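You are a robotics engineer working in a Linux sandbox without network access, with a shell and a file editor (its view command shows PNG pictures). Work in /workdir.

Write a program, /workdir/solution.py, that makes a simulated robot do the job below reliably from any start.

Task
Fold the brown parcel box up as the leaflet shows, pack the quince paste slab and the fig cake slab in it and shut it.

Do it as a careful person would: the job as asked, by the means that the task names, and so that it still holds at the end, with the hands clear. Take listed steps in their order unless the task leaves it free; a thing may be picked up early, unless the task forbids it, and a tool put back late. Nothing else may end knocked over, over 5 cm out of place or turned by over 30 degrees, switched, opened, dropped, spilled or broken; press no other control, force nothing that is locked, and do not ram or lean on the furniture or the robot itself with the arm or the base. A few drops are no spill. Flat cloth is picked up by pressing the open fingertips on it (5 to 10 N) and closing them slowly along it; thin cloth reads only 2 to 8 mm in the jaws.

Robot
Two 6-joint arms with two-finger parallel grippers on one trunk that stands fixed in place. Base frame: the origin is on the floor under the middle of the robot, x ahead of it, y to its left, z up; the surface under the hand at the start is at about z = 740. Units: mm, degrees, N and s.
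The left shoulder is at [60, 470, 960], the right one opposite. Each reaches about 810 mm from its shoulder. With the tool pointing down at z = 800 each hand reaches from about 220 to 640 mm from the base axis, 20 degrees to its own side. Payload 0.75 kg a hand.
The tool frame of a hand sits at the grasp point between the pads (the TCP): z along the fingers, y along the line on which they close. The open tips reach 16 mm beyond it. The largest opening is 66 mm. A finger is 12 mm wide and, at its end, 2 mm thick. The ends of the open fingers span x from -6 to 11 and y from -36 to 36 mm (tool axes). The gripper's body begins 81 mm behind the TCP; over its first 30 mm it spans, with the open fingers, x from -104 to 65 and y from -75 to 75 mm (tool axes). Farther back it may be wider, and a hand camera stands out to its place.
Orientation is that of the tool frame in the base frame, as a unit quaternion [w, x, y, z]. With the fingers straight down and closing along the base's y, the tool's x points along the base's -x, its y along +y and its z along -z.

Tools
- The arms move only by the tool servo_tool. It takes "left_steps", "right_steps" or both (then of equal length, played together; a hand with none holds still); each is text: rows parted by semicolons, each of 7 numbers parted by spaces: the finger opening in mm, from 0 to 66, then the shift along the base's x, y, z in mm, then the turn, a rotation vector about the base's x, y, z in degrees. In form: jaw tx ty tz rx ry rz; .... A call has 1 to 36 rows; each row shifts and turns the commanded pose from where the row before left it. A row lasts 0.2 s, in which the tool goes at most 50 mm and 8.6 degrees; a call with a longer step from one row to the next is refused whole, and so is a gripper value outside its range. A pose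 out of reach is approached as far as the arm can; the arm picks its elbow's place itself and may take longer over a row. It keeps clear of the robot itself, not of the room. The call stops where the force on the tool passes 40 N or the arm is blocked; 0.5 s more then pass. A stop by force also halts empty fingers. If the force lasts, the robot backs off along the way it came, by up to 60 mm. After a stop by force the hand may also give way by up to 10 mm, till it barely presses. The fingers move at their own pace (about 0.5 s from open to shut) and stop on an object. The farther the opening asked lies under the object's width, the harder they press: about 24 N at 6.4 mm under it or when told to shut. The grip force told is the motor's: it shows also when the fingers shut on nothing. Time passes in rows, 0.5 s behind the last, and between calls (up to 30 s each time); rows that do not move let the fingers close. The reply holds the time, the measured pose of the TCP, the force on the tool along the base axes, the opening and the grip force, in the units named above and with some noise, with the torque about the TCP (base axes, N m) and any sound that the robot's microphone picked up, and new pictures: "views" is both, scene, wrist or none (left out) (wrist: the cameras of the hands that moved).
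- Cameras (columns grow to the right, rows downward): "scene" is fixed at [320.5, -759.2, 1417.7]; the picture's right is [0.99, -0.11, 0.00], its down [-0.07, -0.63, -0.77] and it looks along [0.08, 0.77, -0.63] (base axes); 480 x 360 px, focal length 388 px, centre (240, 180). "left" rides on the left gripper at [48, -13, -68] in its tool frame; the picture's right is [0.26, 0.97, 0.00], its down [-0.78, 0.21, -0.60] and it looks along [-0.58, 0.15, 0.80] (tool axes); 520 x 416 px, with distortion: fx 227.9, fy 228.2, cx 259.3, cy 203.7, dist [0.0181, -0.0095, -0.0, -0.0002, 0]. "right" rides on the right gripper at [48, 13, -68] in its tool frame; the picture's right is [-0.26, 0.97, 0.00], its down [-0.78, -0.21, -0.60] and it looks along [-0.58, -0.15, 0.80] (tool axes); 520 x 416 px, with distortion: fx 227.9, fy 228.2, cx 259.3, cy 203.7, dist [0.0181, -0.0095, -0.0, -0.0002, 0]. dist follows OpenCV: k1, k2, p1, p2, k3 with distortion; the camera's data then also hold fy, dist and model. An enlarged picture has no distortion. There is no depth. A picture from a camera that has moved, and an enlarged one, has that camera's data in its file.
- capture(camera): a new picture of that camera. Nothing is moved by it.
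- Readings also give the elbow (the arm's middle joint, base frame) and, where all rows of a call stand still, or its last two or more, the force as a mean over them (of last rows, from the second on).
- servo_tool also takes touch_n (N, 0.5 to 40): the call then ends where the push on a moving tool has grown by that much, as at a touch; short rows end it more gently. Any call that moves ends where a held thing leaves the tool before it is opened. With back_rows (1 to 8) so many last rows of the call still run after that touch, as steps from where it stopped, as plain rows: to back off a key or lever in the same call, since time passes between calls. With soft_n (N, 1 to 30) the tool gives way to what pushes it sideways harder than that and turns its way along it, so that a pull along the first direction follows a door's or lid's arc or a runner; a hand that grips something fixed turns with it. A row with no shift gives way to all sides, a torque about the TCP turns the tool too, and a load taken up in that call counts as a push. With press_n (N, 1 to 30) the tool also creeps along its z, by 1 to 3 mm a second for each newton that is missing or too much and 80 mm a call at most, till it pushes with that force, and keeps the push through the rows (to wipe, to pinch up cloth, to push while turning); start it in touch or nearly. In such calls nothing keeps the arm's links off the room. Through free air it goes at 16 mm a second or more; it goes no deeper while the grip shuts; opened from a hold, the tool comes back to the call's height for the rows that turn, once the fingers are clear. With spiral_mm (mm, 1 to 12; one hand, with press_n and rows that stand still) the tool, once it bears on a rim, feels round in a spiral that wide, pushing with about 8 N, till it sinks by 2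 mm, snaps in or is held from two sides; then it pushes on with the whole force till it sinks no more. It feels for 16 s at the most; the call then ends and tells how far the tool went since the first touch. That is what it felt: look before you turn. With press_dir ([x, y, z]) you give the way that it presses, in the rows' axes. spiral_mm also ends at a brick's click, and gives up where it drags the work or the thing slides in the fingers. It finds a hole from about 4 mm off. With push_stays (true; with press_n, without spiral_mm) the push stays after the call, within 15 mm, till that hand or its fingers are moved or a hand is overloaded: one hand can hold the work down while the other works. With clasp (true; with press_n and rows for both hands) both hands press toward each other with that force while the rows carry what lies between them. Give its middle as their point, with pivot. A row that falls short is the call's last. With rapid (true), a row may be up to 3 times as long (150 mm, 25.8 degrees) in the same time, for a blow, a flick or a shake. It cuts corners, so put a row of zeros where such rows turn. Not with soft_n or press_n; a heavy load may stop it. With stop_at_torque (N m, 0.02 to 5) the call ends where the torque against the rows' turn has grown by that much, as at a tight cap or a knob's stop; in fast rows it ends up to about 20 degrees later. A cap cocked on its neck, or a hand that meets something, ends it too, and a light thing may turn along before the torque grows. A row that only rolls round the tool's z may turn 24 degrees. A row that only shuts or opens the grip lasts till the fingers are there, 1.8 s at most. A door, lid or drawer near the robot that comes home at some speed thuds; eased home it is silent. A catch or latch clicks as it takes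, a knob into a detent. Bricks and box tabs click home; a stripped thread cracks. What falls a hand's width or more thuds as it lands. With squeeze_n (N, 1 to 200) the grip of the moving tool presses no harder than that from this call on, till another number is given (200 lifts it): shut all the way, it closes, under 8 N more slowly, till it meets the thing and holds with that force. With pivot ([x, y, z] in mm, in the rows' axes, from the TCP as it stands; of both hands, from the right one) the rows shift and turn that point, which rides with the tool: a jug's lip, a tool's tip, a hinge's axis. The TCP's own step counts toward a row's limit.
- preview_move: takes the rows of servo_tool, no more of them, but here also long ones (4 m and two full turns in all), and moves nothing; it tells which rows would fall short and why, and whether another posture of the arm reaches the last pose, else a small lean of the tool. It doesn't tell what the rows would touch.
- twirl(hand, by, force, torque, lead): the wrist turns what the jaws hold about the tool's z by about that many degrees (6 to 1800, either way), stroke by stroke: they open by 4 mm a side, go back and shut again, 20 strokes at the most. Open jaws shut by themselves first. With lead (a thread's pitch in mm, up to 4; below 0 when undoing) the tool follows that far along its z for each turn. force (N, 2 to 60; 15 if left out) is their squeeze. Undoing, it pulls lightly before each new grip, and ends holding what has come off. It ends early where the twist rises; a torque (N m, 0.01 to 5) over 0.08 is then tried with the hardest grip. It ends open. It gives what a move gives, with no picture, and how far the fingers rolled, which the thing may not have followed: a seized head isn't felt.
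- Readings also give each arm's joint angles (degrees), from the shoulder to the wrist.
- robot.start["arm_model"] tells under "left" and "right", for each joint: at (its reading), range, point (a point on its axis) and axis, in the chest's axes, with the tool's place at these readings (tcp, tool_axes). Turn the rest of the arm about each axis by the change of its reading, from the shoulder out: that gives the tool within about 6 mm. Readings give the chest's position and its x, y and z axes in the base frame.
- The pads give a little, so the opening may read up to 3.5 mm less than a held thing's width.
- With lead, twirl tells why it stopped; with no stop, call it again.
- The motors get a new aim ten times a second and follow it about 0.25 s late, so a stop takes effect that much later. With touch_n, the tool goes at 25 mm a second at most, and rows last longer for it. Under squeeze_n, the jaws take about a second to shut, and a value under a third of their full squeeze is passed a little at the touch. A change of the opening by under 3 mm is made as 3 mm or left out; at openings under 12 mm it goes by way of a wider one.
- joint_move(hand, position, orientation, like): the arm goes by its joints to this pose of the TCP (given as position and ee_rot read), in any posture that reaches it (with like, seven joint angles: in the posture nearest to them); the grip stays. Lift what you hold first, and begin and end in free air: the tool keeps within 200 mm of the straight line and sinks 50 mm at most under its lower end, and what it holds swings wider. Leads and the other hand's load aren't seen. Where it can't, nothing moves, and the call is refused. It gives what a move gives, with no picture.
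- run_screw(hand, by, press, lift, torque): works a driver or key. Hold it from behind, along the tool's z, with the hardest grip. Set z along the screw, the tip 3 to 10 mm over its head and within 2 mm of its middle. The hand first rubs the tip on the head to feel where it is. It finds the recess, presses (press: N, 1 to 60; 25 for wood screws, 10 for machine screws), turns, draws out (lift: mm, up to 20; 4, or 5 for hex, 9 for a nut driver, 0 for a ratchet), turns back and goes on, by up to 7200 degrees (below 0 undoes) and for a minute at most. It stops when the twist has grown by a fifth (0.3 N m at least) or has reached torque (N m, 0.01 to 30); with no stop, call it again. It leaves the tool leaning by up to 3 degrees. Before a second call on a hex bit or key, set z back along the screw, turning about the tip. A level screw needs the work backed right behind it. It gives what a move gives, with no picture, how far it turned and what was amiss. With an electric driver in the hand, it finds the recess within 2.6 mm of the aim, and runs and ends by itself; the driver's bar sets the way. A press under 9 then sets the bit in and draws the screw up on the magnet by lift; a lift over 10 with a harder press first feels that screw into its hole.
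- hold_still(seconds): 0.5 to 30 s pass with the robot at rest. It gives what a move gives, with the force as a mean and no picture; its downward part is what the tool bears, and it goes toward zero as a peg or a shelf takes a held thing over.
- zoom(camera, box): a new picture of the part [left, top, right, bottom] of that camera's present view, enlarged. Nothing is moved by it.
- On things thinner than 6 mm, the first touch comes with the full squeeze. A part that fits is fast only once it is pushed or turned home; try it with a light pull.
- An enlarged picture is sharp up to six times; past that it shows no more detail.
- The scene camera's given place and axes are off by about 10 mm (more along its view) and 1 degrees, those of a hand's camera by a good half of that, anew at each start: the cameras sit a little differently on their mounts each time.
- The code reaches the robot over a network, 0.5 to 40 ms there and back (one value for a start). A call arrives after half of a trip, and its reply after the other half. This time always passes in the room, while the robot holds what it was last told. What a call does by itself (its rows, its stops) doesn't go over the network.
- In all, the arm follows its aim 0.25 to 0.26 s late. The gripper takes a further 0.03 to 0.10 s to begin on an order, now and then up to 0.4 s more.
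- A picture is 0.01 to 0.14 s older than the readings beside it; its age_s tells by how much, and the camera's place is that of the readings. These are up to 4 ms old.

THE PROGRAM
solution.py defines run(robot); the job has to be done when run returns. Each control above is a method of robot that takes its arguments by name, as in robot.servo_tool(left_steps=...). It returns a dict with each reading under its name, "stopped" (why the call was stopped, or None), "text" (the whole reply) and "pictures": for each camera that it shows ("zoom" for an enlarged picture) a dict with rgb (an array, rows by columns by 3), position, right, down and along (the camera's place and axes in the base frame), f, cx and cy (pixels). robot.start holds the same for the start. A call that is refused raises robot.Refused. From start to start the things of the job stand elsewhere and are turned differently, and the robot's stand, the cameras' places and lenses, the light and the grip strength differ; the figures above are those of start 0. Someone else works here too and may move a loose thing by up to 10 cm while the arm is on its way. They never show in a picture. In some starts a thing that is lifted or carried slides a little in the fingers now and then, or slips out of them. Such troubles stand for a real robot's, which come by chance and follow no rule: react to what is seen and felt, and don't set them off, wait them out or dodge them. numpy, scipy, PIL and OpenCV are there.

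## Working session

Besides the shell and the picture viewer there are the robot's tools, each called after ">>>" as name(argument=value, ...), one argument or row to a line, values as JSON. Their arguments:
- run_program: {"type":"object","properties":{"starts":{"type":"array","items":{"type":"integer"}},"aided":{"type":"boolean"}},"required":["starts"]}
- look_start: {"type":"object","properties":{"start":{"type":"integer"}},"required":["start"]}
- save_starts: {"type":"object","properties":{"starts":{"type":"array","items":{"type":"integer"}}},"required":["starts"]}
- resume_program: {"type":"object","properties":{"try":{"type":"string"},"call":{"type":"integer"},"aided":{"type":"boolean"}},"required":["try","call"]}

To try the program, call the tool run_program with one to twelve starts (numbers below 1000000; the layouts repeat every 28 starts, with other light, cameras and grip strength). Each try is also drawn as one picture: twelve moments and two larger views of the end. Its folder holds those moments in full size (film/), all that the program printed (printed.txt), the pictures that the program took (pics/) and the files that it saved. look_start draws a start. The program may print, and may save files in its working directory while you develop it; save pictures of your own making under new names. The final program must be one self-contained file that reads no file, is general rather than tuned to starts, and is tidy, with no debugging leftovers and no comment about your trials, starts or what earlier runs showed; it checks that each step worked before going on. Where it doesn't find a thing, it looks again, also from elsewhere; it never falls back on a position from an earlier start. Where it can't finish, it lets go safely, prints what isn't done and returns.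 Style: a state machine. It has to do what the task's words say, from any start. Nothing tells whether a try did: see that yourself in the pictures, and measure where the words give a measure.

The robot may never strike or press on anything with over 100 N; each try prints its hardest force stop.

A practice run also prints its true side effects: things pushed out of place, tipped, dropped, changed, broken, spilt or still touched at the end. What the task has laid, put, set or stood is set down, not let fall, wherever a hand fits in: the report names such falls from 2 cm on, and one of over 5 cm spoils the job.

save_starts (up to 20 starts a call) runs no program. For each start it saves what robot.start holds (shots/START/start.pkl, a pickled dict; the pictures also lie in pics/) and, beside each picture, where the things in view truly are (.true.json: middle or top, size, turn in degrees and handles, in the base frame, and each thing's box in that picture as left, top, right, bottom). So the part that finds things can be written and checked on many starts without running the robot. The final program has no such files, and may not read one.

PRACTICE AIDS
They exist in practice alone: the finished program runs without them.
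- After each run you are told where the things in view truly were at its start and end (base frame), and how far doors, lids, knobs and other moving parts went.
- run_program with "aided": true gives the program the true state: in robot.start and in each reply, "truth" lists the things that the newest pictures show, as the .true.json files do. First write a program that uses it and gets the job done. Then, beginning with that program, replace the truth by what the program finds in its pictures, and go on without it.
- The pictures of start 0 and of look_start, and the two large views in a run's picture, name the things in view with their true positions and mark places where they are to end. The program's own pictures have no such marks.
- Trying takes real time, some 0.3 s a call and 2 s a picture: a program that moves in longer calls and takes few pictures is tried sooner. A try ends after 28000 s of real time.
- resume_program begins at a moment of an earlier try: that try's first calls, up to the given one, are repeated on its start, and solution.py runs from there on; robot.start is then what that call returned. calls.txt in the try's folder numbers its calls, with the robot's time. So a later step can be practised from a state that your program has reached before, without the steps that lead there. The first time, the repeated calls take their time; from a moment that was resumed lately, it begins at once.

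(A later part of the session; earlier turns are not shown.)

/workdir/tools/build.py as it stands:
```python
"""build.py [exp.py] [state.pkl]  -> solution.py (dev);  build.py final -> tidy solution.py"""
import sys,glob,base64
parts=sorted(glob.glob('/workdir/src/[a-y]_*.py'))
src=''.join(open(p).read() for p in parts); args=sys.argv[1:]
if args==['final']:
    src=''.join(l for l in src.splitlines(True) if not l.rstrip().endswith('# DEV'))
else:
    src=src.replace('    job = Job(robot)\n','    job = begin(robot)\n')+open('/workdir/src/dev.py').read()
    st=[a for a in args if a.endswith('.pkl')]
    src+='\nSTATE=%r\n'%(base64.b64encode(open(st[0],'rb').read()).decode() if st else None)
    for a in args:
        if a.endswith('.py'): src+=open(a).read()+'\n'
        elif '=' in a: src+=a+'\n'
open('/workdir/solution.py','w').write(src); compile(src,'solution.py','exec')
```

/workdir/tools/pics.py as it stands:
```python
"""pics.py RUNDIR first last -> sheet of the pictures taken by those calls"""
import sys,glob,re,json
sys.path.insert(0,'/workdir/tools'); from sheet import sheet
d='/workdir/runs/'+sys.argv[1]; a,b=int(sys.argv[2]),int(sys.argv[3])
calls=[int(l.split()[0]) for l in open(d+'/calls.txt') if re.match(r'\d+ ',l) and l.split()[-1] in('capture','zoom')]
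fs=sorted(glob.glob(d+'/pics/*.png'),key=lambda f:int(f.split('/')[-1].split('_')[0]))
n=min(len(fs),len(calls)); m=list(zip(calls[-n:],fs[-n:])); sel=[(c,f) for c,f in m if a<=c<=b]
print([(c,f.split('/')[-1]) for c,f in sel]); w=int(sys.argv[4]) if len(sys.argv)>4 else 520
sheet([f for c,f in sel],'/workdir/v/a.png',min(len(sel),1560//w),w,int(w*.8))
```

```bash
cd /workdir && cat runs/111_start59/log.txt | cut -c1-220; python3 tools/pics.py 111_start59 0 1000 400
```

```text
start 1.4077060377326092 339.0468622973718 -117.85340051890662
#395 flap 70 jaw 52.0 T[338,-121,742 y0 t0] back=90 flap=74 front=90 lbe=90 lfe=90 li=85 lo=90 lt=95 lw=99 rt=83 rw=92 q(8.0,36,0) f(3.0,-37,-2) l:e[-0.1  0.  -0. ]F[ 3. -6.  0.] r:e[ 0.  -0.7 -2.2]F[6. 5. 3.]
#397 flap 79 jaw 55.1 T[338,-121,742 y0 t0] flap=79 lid=2 q(8.0,36,0) f(3.0,-37,-2) l:e[-0.1  0.  -0. ]F[ 5. -6. -1.] r:e[-0.1 -0.4 -0.7]F[-1. -2.  2.]
#399 flap 88 jaw 55.2 T[338,-121,741 y0 t0] flap=98 q(8.0,36,0) f(3.0,-37,-2) l:e[-0.1  0.  -0. ]F[ 4. -6. -0.] r:e[-1.  -0.1 -8.3]F[0. 1. 6.]
#401 flap 97 jaw 55.2 T[338,-121,741 y0 t0] flap=107 q(8.0,36,0) f(3.0,-37,-2) l:e[-0.1  0.  -0. ]F[ 4. -6. -0.] r:e[-2.5 -0.4 -9.5]F[-0.  1.  6.]
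#403 flap 106 jaw 55.3 T[338,-121,741 y0 t0] flap=115 lid=5 q(8.0,36,0) f(3.0,-37,-2) l:e[-0.1  0.  -0. ]F[ 4. -6. -1.] r:e[ -2.9  -0.2 -10.2]F[-2. -0.  6.]
#405 flap 115 jaw 38.3 T[340,-120,741 y-1 t0] lid=8 q(7.4,36,1) f(3.6,-37,-2) l:e[-0.2  0.  -0. ]F[ 3. -6. -0.] r:e[-4.1  0.7 -6.7]F[5. 7. 8.]
#407 lid 11 jaw 38.2 T[340,-120,741 y-1 t0] lid=14 q(7.4,36,1) f(3.6,-37,-2) l:e[-0.3  0.  -0. ]F[ 4. -6.  0.] r:e[-2.6  0.4 -5.7]F[4. 8. 6.]
NOTE#408 stopped in row 3 (right hand): the held thing left the tool; the commanded pose is now the []
#411 lid 21 jaw 37.0 T[342,-120,741 y0 t0] flap=110 lid=27 q(8.0,36,0) f(3.0,-37,-2) r:e[-3.5  0.1 -5.2]F[-2.  1. -1.]
#413 lid 31 jaw 37.8 T[342,-120,741 y0 t0] lid=37 q(8.0,36,0) f(3.0,-37,-2) r:e[-2.9 -0.4 -6.6]F[5. 9. 2.]
#415 lid 40 jaw 37.7 T[342,-121,741 y0 t0] flap=108 lid=46 q(8.0,36,0) f(3.0,-38,-2) r:e[-2.  -1.7 -6.2]F[3. 7. 1.]
#417 lid 50 jaw 37.6 T[342,-122,741 y0 t0] flap=103 lid=58 q(8.0,36,0) f(2.0,-37,-2) r:e[-3.5 -2.8 -7.5]F[-0.  2.  6.]
#419 lid 60 jaw 38.8 T[343,-122,741 y0 t0] lid=66 rfe=90 q(7.0,36,0) f(2.0,-37,-2) r:e[-2.9 -3.7 -7.4]F[1. 2. 5.]
#421 pressed T[342,-121,741 y0 t0] flap=88 lid=91 q(7.0,35,0) f(2.0,-38,-2) r:e[-1.5 -5.7 -3.5]F[-1. -3. 19.]
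#422 held [0. 0. 0.] [ 3. -4.  2.] [-1. -3. 19.] 65.5 T[342,-121,741 y0 t0]  q(7.0,35,0) f(2.0,-38,-2)
  look#427 852 x=343.7/342.0 y=-118.3/-121.0 yaw=0.4/0.0 lid=85.3/91.4 flap=90.9/88.2 lt=80.6/93.7~2 li=98.0/85.7~2 lfe=93.1/89.5~2 lw=92.2/99.1~2 ro=90.5/89.6 ri=98.0/96.3~2 rfe=92.9/89.5~2 rbe=88.3/89.5~2   q(7.0,35,0)
[(391, '439_zoom.png'), (395, '443_zoom.png'), (397, '445_zoom.png'), (399, '447_zoom.png'), (401, '449_zoom.png'), (403, '451_zoom.png'), (405, '453_zoom.png'), (407, '455_zoom.png'), (411, '459_zoom.png'), (413, '461_zoom.png'), (415, '463_zoom.png'), (417, '465_zoom.png'), (419, '467_zoom.png'), (421, '469_zoom.png'), (422, '470_left.png'), (425, '473_left.png'), (426, '474_right.png'), (427, '475_zoom.png')]
```

View /workdir/v/a.png

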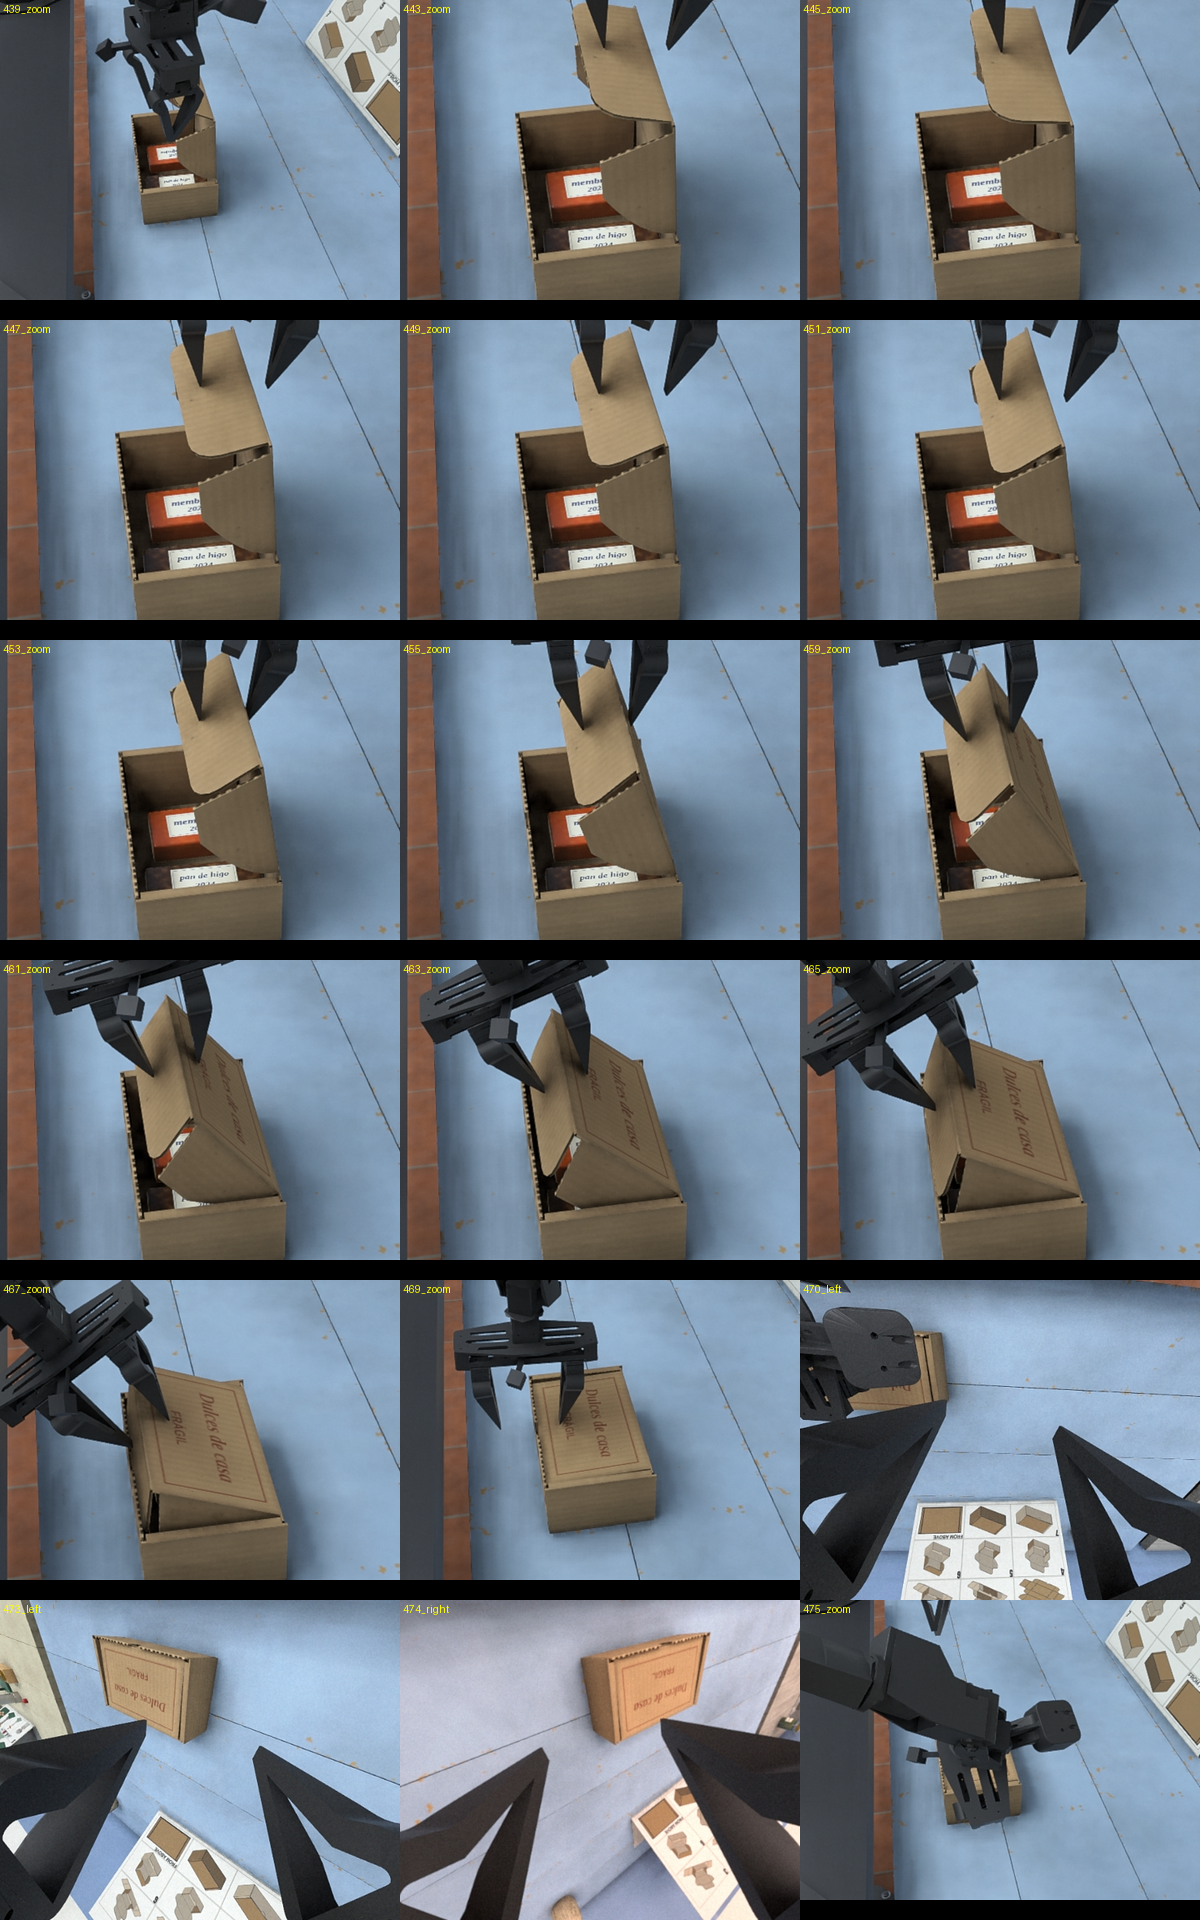

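```bash
cd /workdir && python3 tools/build.py runs/110_start59/state_391_lid_shut.pkl exp_lid.py HOLD=17
```

```text
(no output)
```

>>> resume_program(
  try="110_start59",
  call=391,
  aided=true,
)

```text
start 59: the program ran to its end; ended at 727 s after 39 calls; force stops 0; side effects: none; picture: runs/112_start59/film.png
truly, at the start (base frame, mm): brown parcel box middle [338.0, -7.0, 741.0], turned -56.0 degrees; quince paste slab middle [312.0, 343.0, 750.0], turned 80.0 degrees; brown parcel box inside top [342.0, -5.0, 743.0], turned -56.0 degrees; fig cake slab middle [529.0, -360.0, 750.0], turned -68.0 degrees; brown parcel box left back ear middle [345.0, 141.0, 741.0], turned to 0.0 degrees (shut 90.0, open 0.0); brown parcel box left outer wall middle [266.0, 102.0, 741.0], turned to -0.0 degrees (shut 90.0, open 0.0); brown parcel box left wall top middle [246.0, 132.0, 741.0], turned to 0.0 degrees (shut 90.0, open 0.0); brown parcel box right front ear middle [331.0, -156.0, 741.0], turned to -0.0 degrees (shut 90.0, open 0.0); brown parcel box back wall middle [413.0, 42.0, 741.0], turned to -0.0 degrees (shut 90.0, open 0.0); brown parcel box left lid wing middle [424.0, 183.0, 741.0], turned to 0.0 degrees (shut 90.0, open 0.0); brown parcel box left inner wall middle [227.0, 161.0, 741.0], turned to 0.0 degrees (shut 90.0, open 0.0); brown parcel box right outer wall middle [411.0, -116.0, 741.0], turned to -0.0 degrees (shut 90.0, open 0.0); brown parcel box front wall middle [264.0, -56.0, 741.0], turned to 0.0 degrees (shut 90.0, open 0.0); brown parcel box lid middle [485.0, 90.0, 741.0], turned to -0.0 degrees (shut 90.0, open 0.0); brown parcel box right wall top middle [430.0, -146.0, 741.0], turned to 0.0 degrees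 (shut 90.0, open 0.0); brown parcel box left front ear middle [199.0, 45.0, 741.0], turned to -0.0 degrees (shut 90.0, open 0.0)
truly, at the end (base frame, mm): brown parcel box left wall top middle [338.0, -26.0, 806.0], turned to 93.7 degrees (shut 90.0, open 0.0); brown parcel box right wall top middle [337.0, -216.0, 807.0], turned to 83.0 degrees (shut 90.0, open 0.0); brown parcel box left outer wall middle [338.0, -22.0, 774.0], turned to 89.6 degrees (shut 90.0, open 0.0); brown parcel box right outer wall middle [337.0, -219.0, 774.0], turned to 89.6 degrees (shut 90.0, open 0.0); brown parcel box left lid wing middle [340.0, -38.0, 780.0], turned to 99.2 degrees (shut 90.0, open 0.0); brown parcel box left inner wall middle [338.0, -29.0, 774.0], turned to 85.6 degrees (shut 90.0, open 0.0); brown parcel box right lid wing middle [338.0, -207.0, 780.0], turned to 91.7 degrees (shut 90.0, open 0.0); brown parcel box right inner wall middle [337.0, -212.0, 775.0], turned to 96.3 degrees (shut 90.0, open 0.0); brown parcel box lid middle [338.0, -121.0, 804.0], turned to 91.4 degrees (shut 90.0, open 0.0); brown parcel box front wall middle [281.0, -120.0, 774.0], turned to 89.3 degrees (shut 90.0, open 0.0); brown parcel box tuck flap middle [284.0, -120.0, 773.0], turned to 88.2 degrees (shut 90.0, open 0.0); brown parcel box back wall middle [394.0, -121.0, 774.0], turned to 91.1 degrees (shut 90.0, open 0.0)
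truly, parts that move: brown parcel box left back ear turns from 90 (shut) to 0 (open) degrees: 0 at the start, 0 to 89.5 on the way, 89.5 at the end; brown parcel box left outer wall turns from 90 (shut) to 0 (open) degrees: -0 at the start, -0 to 89.8 on the way, 89.6 at the end; brown parcel box left wall top turns from 90 (shut) to 0 (open) degrees: 0 at the start, 0 to 94.9 on the way, 93.7 at the end; brown parcel box right front ear turns from 90 (shut) to 0 (open) degrees: -0 at the start, -0 to 89.5 on the way, 89.5 at the end; brown parcel box back wall turns from 90 (shut) to 0 (open) degrees: -0 at the start, -0 to 91.2 on the way, 91.1 at the end; brown parcel box left lid wing turns from 90 (shut) to 0 (open) degrees: 0 at the start, 0 to 99.3 on the way, 99.2 at the end; brown parcel box left inner wall turns from 90 (shut) to 0 (open) degrees: 0 at the start, 0 to 85.6 on the way, 85.6 at the end; brown parcel box right outer wall turns from 90 (shut) to 0 (open) degrees: -0 at the start, -0 to 89.6 on the way, 89.6 at the end
```

```bash
cd /workdir && cat runs/112_start59/log.txt | cut -c1-220; python3 tools/pics.py 112_start59 392 1000 300
```

```text
start 1.4077060377326092 339.0468622973718 -117.85340051890662
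#394 held [-0.5  1.7 -1.6] [ 0.  0. 19.] [6. 4. 0.] 65.5 T[338,-121,741 y0 t0] back=90 flap=61 front=90 lbe=90 lfe=90 li=85 lo=90 lt=95 lw=99 rt=83 rw=92 q(8.0,36,0) f(3.0,-37,-2)
#398 flap 70 jaw 52.0 T[338,-121,741 y0 t0] flap=71 q(8.0,36,0) f(3.0,-37,-2) l:e[-0.5  1.7 -1.6]F[ 1.  0. 19.] r:e[-0.1 -0.  -0.2]F[7. 7. 3.]
#400 flap 79 jaw 55.1 T[338,-121,741 y0 t0] flap=80 lid=2 q(8.0,36,0) f(3.0,-37,-2) l:e[-0.4  1.7 -1.6]F[ 1. -1. 19.] r:e[-0.3  0.2 -0.9]F[3. 4. 3.]
#402 flap 88 jaw 55.1 T[338,-121,741 y0 t0] flap=93 q(8.0,36,0) f(3.0,-37,-2) l:e[-0.4  1.7 -1.6]F[ 0. -1. 18.] r:e[-1.4  0.3 -4.5]F[0. 2. 5.]
#404 flap 97 jaw 55.2 T[338,-121,741 y0 t0] flap=103 q(8.0,36,0) f(3.0,-37,-2) l:e[-0.4  1.7 -1.6]F[ 0. -0. 20.] r:e[-2.6  0.3 -7. ]F[-2. -0.  4.]
#406 flap 106 jaw 55.2 T[338,-121,741 y0 t0] flap=109 lid=4 q(8.0,36,0) f(3.0,-37,-2) l:e[-0.4  1.7 -1.6]F[ 1. -1. 20.] r:e[-3.2 -0.1 -5.7]F[-1.  2.  6.]
#408 flap 115 jaw 37.5 T[338,-121,741 y0 t0] flap=115 q(8.0,36,0) f(3.0,-37,-2) l:e[-0.4  1.6 -1.7]F[ 1. -0. 20.] r:e[-1.8  0.2 -3.3]F[7. 7. 6.]
#410 lid 11 jaw 37.4 T[338,-121,741 y0 t0] lid=12 q(8.0,36,0) f(3.0,-37,-2) l:e[-0.4  1.6 -1.7]F[ 0. -2. 20.] r:e[-1.5 -0.1 -2.9]F[7. 9. 5.]
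#412 lid 21 jaw 37.2 T[338,-121,741 y0 t0] lid=22 q(8.0,36,0) f(3.0,-37,-2) l:e[-0.4  1.6 -1.7]F[-0.  0. 20.] r:e[-2.2 -0.1 -3.2]F[5. 8. 5.]
#414 lid 31 jaw 37.0 T[338,-121,741 y0 t0] lid=35 q(8.0,36,0) f(3.0,-37,-2) l:e[-0.4  1.6 -1.7]F[ 0. -0. 19.] r:e[-4.3 -0.9 -6.3]F[ 4. 10.  4.]
#416 lid 40 jaw 37.1 T[338,-121,741 y0 t0] flap=112 lid=46 q(8.0,36,0) f(3.0,-37,-2) l:e[-0.4  1.6 -1.7]F[-0. -1. 20.] r:e[-4.7 -1.5 -7. ]F[4. 9. 2.]
#418 lid 50 jaw 37.1 T[338,-121,741 y0 t0] flap=109 lid=56 q(8.0,36,0) f(3.0,-37,-2) l:e[-0.3  1.6 -1.7]F[ 0.  0. 18.] r:e[-5.2 -1.9 -7.7]F[-2.  1.  7.]
#420 lid 60 jaw 38.4 T[338,-121,741 y0 t0] flap=107 lid=67 q(8.0,36,0) f(3.0,-37,-2) l:e[-0.3  1.6 -1.7]F[-0. -0. 19.] r:e[-5.1 -3.7 -9. ]F[-3.  0.  5.]
NOTE#421 stopped in row 4 (right hand): the held thing left the tool; the commanded pose is now the []
#424 pressed T[338,-121,741 y0 t0] flap=88 lid=91 rfe=90 q(8.0,36,0) f(3.0,-37,-2) l:e[-1.3  1.6 -1.8]F[-1.  2. 13.] r:e[-2.  -4.5 -3.4]F[ 1. -2. 18.]
#425 held [-1.3  1.6 -1.8] [-1.  2. 13.] [ 1. -2. 18.] 65.5 T[338,-121,741 y0 t0] ri=96 q(8.0,36,0) f(3.0,-37,-2)
  look#430 849 x=339.7/338.0 y=-117.3/-121.0 yaw=-0.0/0.0 lid=85.2/91.4 flap=91.3/88.2 lt=80.5/93.7~2 li=98.0/85.6~2 lfe=93.2~2 lw=92.2/99.2~2 ro=90.5/89.6 rfe=92.9~2 rbe=88.3~2   q(8.0,36,0) f(3.0,-37,-2)
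[(394, '443_left.png'), (398, '447_zoom.png'), (400, '449_zoom.png'), (402, '451_zoom.png'), (404, '453_zoom.png'), (406, '455_zoom.png'), (408, '457_zoom.png'), (410, '459_zoom.png'), (412, '461_zoom.png'), (414, '463_zoom.png'), (416, '465_zoom.png'), (418, '467_zoom.png'), (420, '469_zoom.png'), (424, '473_zoom.png'), (425, '474_left.png'), (428, '478_left.png'), (429, '479_right.png'), (430, '480_zoom.png')]
```

View /workdir/v/a.png

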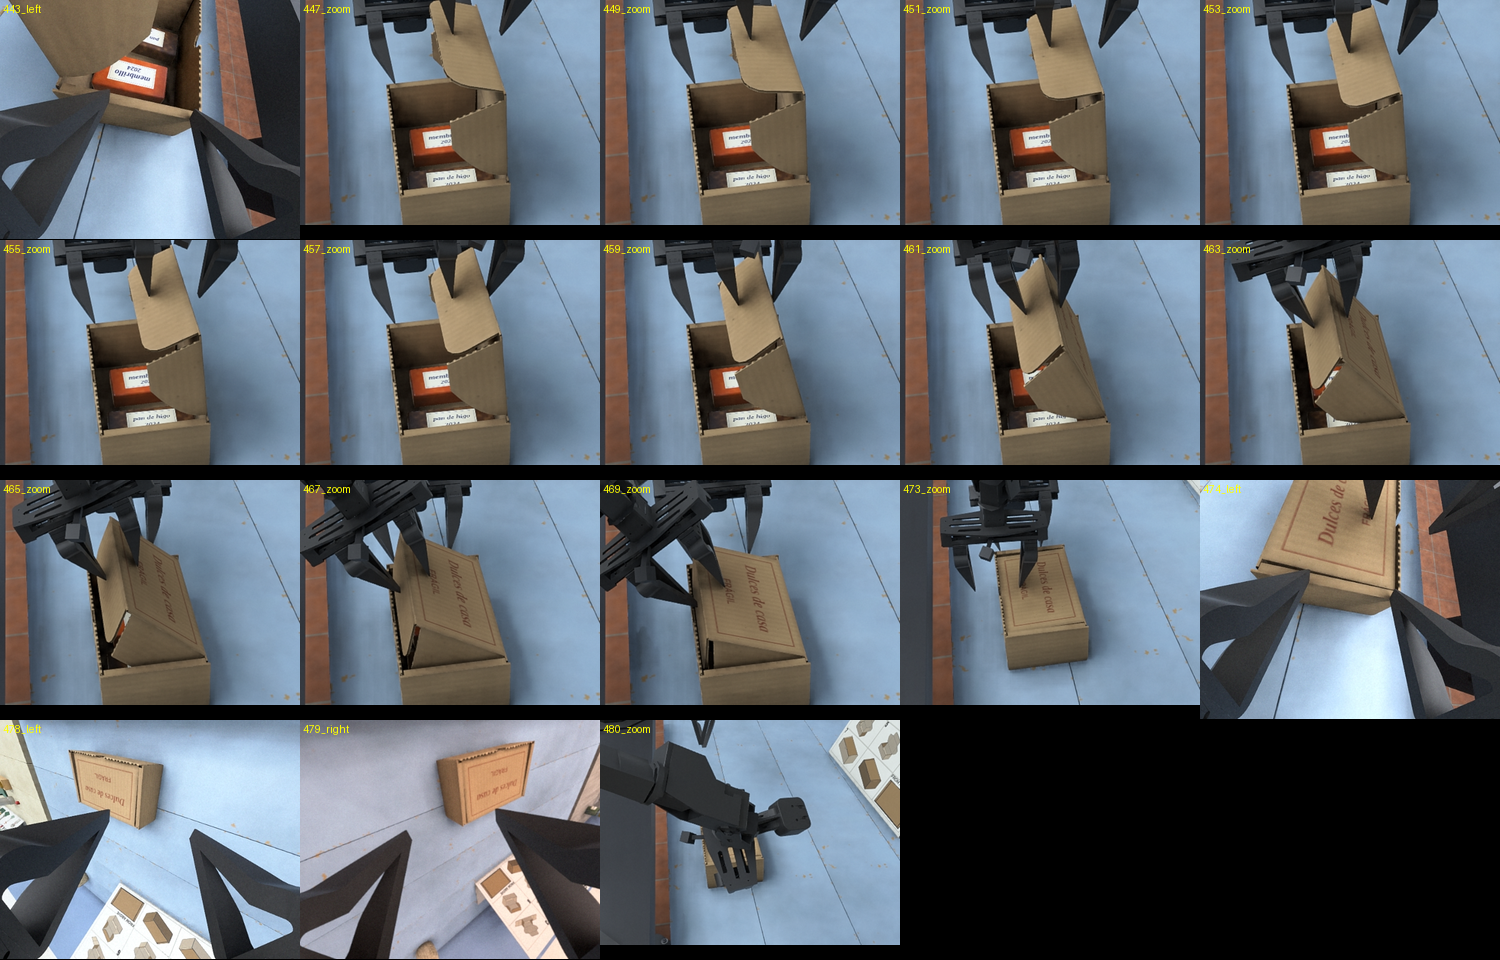

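```bash
cd /workdir && cat src/b_box.py; sed -n '/^def postures/,/^def search_blank/p' src/c_vision.py; cat tools/dry.py | head -70
```

```text
# ---------------------------------------------------------------- the box
# Box axes: origin under the middle of the floor panel, u toward the lid, v to the left, z up.
# A box state is a dict of x, y, yaw and the angle of each crease (0 is flat); that of the base is how far
# the box has tipped over backward.

def mirrored(points):
    return list(points) + [(u, -v) for u, v in points[::-1]]


def cut_blank():
    """Panel name -> (parent, point on its crease, crease axis, outline on the flat blank)."""
    panels = {
        'base': (None, (56.5, 0), (0, 1), mirrored([(-56.5, 98.2), (56.5, 98.2)])),
        'front': ('base', (-56.5, 0), (0, 1),
                  mirrored([(-111, 3), (-114, 8), (-121.4, 10.8), (-121.4, 95), (-56.5, 95)])),
        'back': ('base', (56.5, 0), (0, -1), mirrored([(56.5, 95), (121.6, 95)])),
        'lid': ('back', (121.6, 0), (0, -1), mirrored([(121.6, 87.6), (231.6, 87.6)])),
        'flap': ('lid', (231.4, 0), (0, -1),
                 mirrored([(231.6, 82.5), (272.4, 82.4), (282.1, 79.7), (288.3, 72.1), (290.4, 61.7)])),
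    }
    ear = [(59.6, 95), (59.8, 143.5), (63.3, 146.9), (103.8, 146.8), (117.6, 122.3), (119.3, 95)]
    outer = [(-57, 98.2), (-58.3, 102), (-58.3, 163.3), (58.3, 163.3), (58.3, 102), (57, 98.2)]
    top = [(-54, 163.3), (-53.7, 170.1), (53.7, 170.1), (54, 163.3)]
    half = [(-53.7, 170.1), (-50.9, 231.8), (-40.4, 231.8), (-39, 234.6), (-20.8, 234.6), (-19.4, 231.8)]
    inner = half + [(-u, v) for u, v in half[::-1]]
    wing = [(124.4, 87.6), (126.1, 98.2), (131.1, 109.1), (140.6, 120.6), (153.8, 131.8), (170.9, 142.6),
            (205.4, 142.8), (224.9, 87.6)]
    for side, s in SIDE.items():
        for name, parent, crease, points in (
                ('outer', 'base', 98.2, outer), ('top', side + ' outer', 163.3, top),
                ('inner', side + ' top', 170.1, inner), ('front ear', 'front', 95, [(-u, v) for u, v in ear[::-1]]),
                ('back ear', 'back', 95, ear), ('wing', 'lid', 87.2, wing)):
            panels[f'{side} {name}'] = (parent, (0, s * crease), (s, 0), [(u, s * v) for u, v in points[::s]])
    return panels


PANELS = cut_blank()
NAMES = list(PANELS)
CARD = 3.0
FLAP_REST = 62  # the flap springs back to this angle after it has been bent
LOCKED, SPRUNG = (90, 81, 98), (43, 48, 55)  # the three creases of a rolled side, with its tabs in and with them out


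def side_at(side, angles):
    return {f'{side} {panel}': angle for panel, angle in zip(('outer', 'top', 'inner'), angles)}


def placed(box):
    """Panel name -> (R, t), which carries a point of the flat blank to its place in the room."""
    out = {}
    for name, (parent, at, axis, _) in PANELS.items():
        R, t = out[parent] if parent else (rotv([0, 0, box['yaw']]), np.array([box['x'], box['y'], TABLE]))
        Q = rotv(np.array([*axis, 0.0]) * box.get(name, 0))
        pivot = np.array([*at, CARD / 2])
        out[name] = (R @ Q, t + R @ (pivot - Q @ pivot))
    return out


def edge_samples(step=5.0):
    rows = []
    for i, name in enumerate(NAMES):
        points = np.array(PANELS[name][3], float)
        for a, b in zip(points, np.roll(points, -1, 0)):
            n = int(round(np.linalg.norm(b - a) / step))
            rows += [(i, *(a + (b - a) * (j + 0.5) / n), *unit(b - a)) for j in range(n)]
    rows = np.array(rows)
    return rows[:, 0].astype(int), rows[:, 1:3], rows[:, 3:5]


EDGE_PANEL, EDGE_AT, EDGE_DIR = edge_samples()


def to_room(places, panel, points):
    R = np.array([places[n][0] for n in NAMES])[panel]
    t = np.array([places[n][1] for n in NAMES])[panel]
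    return np.einsum('nij,nj->ni', R, points) + t


def outline(places, name, z):
    points = np.array(PANELS[name][3], float)
    R, t = places[name]
    return np.c_[points, np.full(len(points), z)] @ R.T + t


def postures(box, crease, angle):
    """The ways the box can lie with a crease at that angle: with its back wall low, it may have tipped over onto that
    wall; with its lid low, the flap is inside; a side that stands upright by itself is locked."""
    box = {**box, crease: angle}
    if crease == 'back' and angle < 60:
        return [{**box, 'base': 0}, {**box, 'base': angle}]
    if crease == 'lid':
        return [{**box, 'flap': FLAP_REST if angle < 60 else 180 - angle}]
    if crease.endswith('outer') and angle > 80:
        return [{**box, **side_at(crease.split()[0], LOCKED)}]
    return [box]


def track_box(box, views, moved):
    """The box's new state after the creases named in moved were worked, and how many edge points agree with it."""
    before = dict(box)
    for _ in range(2):
        for key in moved:
            last = before.get(key, 0)
            angles = (last, *np.arange(0 if key == 'lid' else max(0, last - 8), 95, 4))
            trials = [trial for a in angles for trial in postures(box, key, a)]
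            box = max(trials, key=lambda state: overlap(state, views) - 2 * abs(state[key] - last))
        tipped = np.linspace(0, box.get('back', 0), 7) if box.get('back', 0) < 60 else [0]
        box = max(({**box, 'base': a} for a in tipped), key=lambda state: overlap(state, views) - 30 * state['base'])
        box = climb(box, views)
    free = {'x': 5, 'y': 5, 'yaw': 2, **{key: 2 for key in NAMES if box.get(key, 0) > 3}, **{key: 8 for key in moved}}
    sigmas = [(0.7, 0.25) if view.camera in HANDS else (1.0, 0.05) for view in views]
    return fit_box(box, views, free, sigmas, (12, 8, 5, 4, 3))


CELL = 4.0
GRID_X, GRID_Y = np.arange(-100, 900, CELL), np.arange(-700, 700, CELL)


def from_above(view, image, height):
    """An image of the view laid on a level grid (rows along x, columns along y) at that height."""
    grid = np.stack(np.broadcast_arrays(GRID_X[:, None], GRID_Y[None, :], TABLE + height), -1)
    xy, depth = view.project(grid)
    return view.sample(image, xy) * (depth > 20)


def search_blank(views):
"""Kinematic dry run of solution.py (dev build) from saved start N: prints REACH / SINGULAR warnings and exceptions."""
import pickle,base64,builtins,sys,json
G={}; exec(open('/workdir/solution.py').read(),G); G['STATE']=None; G['STOP']=None
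import numpy as np
from scipy.spatial.transform import Rotation
GUESS={'back ear':88,'top':0,'back':[27,38,86],'front':[41,72,86],'outer':40,'flap':65,'lid':90}
class Dry:
    Refused=RuntimeError
    def __init__(s,n):
        s.start=pickle.load(open(f'/workdir/shots/{n}/start.pkl','rb')); G['TRUTH'].clear(); G['WHERE'].clear()
        for c in ['scene','right','left']: G['note_truth']({'truth':json.load(open(f'/workdir/shots/{n}/pics/000_{c}.true.json'))['things']})
        s.arm={n:G['Arm'](s.start['arm_model'][n],np.array(s.start['chest position'],float)) for n in G['HANDS']}
        s.r=dict(s.start); s.cmd={}; s.q={}; s.rows=0; s.calls=0; s.sq=200
        H={n:G['Hand'](n,s.start).__dict__ for n in s.arm}
        for n in s.arm: s.cmd[n]=H[n]['command']; s.q[n]=H[n]['joints']; s.set(n,H[n]['jaw'])
        s.start=dict(s.r); s.r['heard']='click'; s.r['t']=0
    def set(s,n,jaw):
        s.q[n]=s.arm[n].inverse(*s.cmd[n],s.q[n])[0]; p,R=s.arm[n].forward(s.q[n]); x,y,z,w=Rotation.from_matrix(R).as_quat()
        s.r.update({n+'_position':p,n+'_ee_rot':[w,x,y,z],n+'_joint angles':np.insert(s.q[n],2,0),n+'_opening':max(jaw,{4:46,16:5}.get(s.sq,2.)),'stopped':None,n+'_torque':[0,0,0]})
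    def servo_tool(s,**k):
        s.sq=k.get('squeeze_n',s.sq); s.calls+=1
        for n in s.arm:
            for row in filter(None,k.get(n+'_steps','').split(';')):
                v=np.array(row.split(),float); assert 0<=v[0]<=66,v
                s.cmd[n]=(s.cmd[n][0]+v[1:4],G['rotv'](v[4:])@s.cmd[n][1]); s.set(n,v[0]); s.rows+=1
                if HOOK: HOOK(s)
        return dict(s.r)
    def hold_still(s,**k): return dict(s.r)
HOOK=None
def sync(self):
    if not hasattr(self,'q'): self.q=self.joints; self.command=self.arm.forward(self.q)
    self.aim,self.R=self.arm.forward(self.q+self.offset); self.aim=self.aim+self.R@G['TIP']; self.push=np.zeros(3)
G['Hand'].sync=sync
_read=G['Hand'].read
def read(self,reply):
    _read(self,reply)
    if hasattr(self,'aim'): self.tip,self.axes=self.aim,self.R
G['Hand'].read=read
G['remark']=lambda rig:G['WARNED'].clear()
NOW={'state':'','tag':''}
def mark(job,*a,**k): NOW['tag']=a[-1] if a else ''; NOW['job']=job
for f in('snap','peek','save_state','closeup','truth'): G[f]=mark
SL={}
G['find_slabs']=lambda v,lift=0:{} if lift else dict(SL)
G['Rig'].view=G['Rig'].close_view=lambda self,*a,**k:None
G['MAXTRY']=4
G['report']=lambda *a:None
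if hasattr(G['Bench'],'check_place'): G['Bench'].check_place=lambda *a:None
def track(box,views,moved):
    box=dict(box)
    for key in moved:
        g=GUESS.get(key,GUESS.get(key.split(' ',1)[-1],box.get(key,0)))
        box[key]=g if np.isscalar(g) else ([a for a in g if a>box.get(key,0)+5] or g[-1:])[0]
    return box,{},700
G['track_box']=track
_down=G['Job'].set_down
def set_down(self,name,slab,spot,R): SL[slab]=np.r_[spot[:2],SL[slab][2]]; _down(self,name,slab,spot,R)
G['Job'].set_down=set_down
def survey(self):
    T=G['true_box'](); self.box={k:T[k] for k in('x','y','yaw')}; self.calibrated=True
    SL.update({k:np.r_[G['TRUTH'][k]['centre'][:2],G['TRUTH'][k]['yaw']] for k in G['SLABS']})
G['Job'].survey=survey
def log(*a):
    if a[0].startswith('=='): NOW.update(state=a[1],tag='')
    if a[0] in('REACH','SINGULAR','HITCH'): builtins.print(' ',NOW['state'],'after',NOW['tag'],':',*a)
G['log']=log
if __name__=='__main__':
    for n in sys.argv[1:] or [0]:
        d=Dry(n); G['run'](d); print(n,d.rows,'rows',d.calls,'calls')
```

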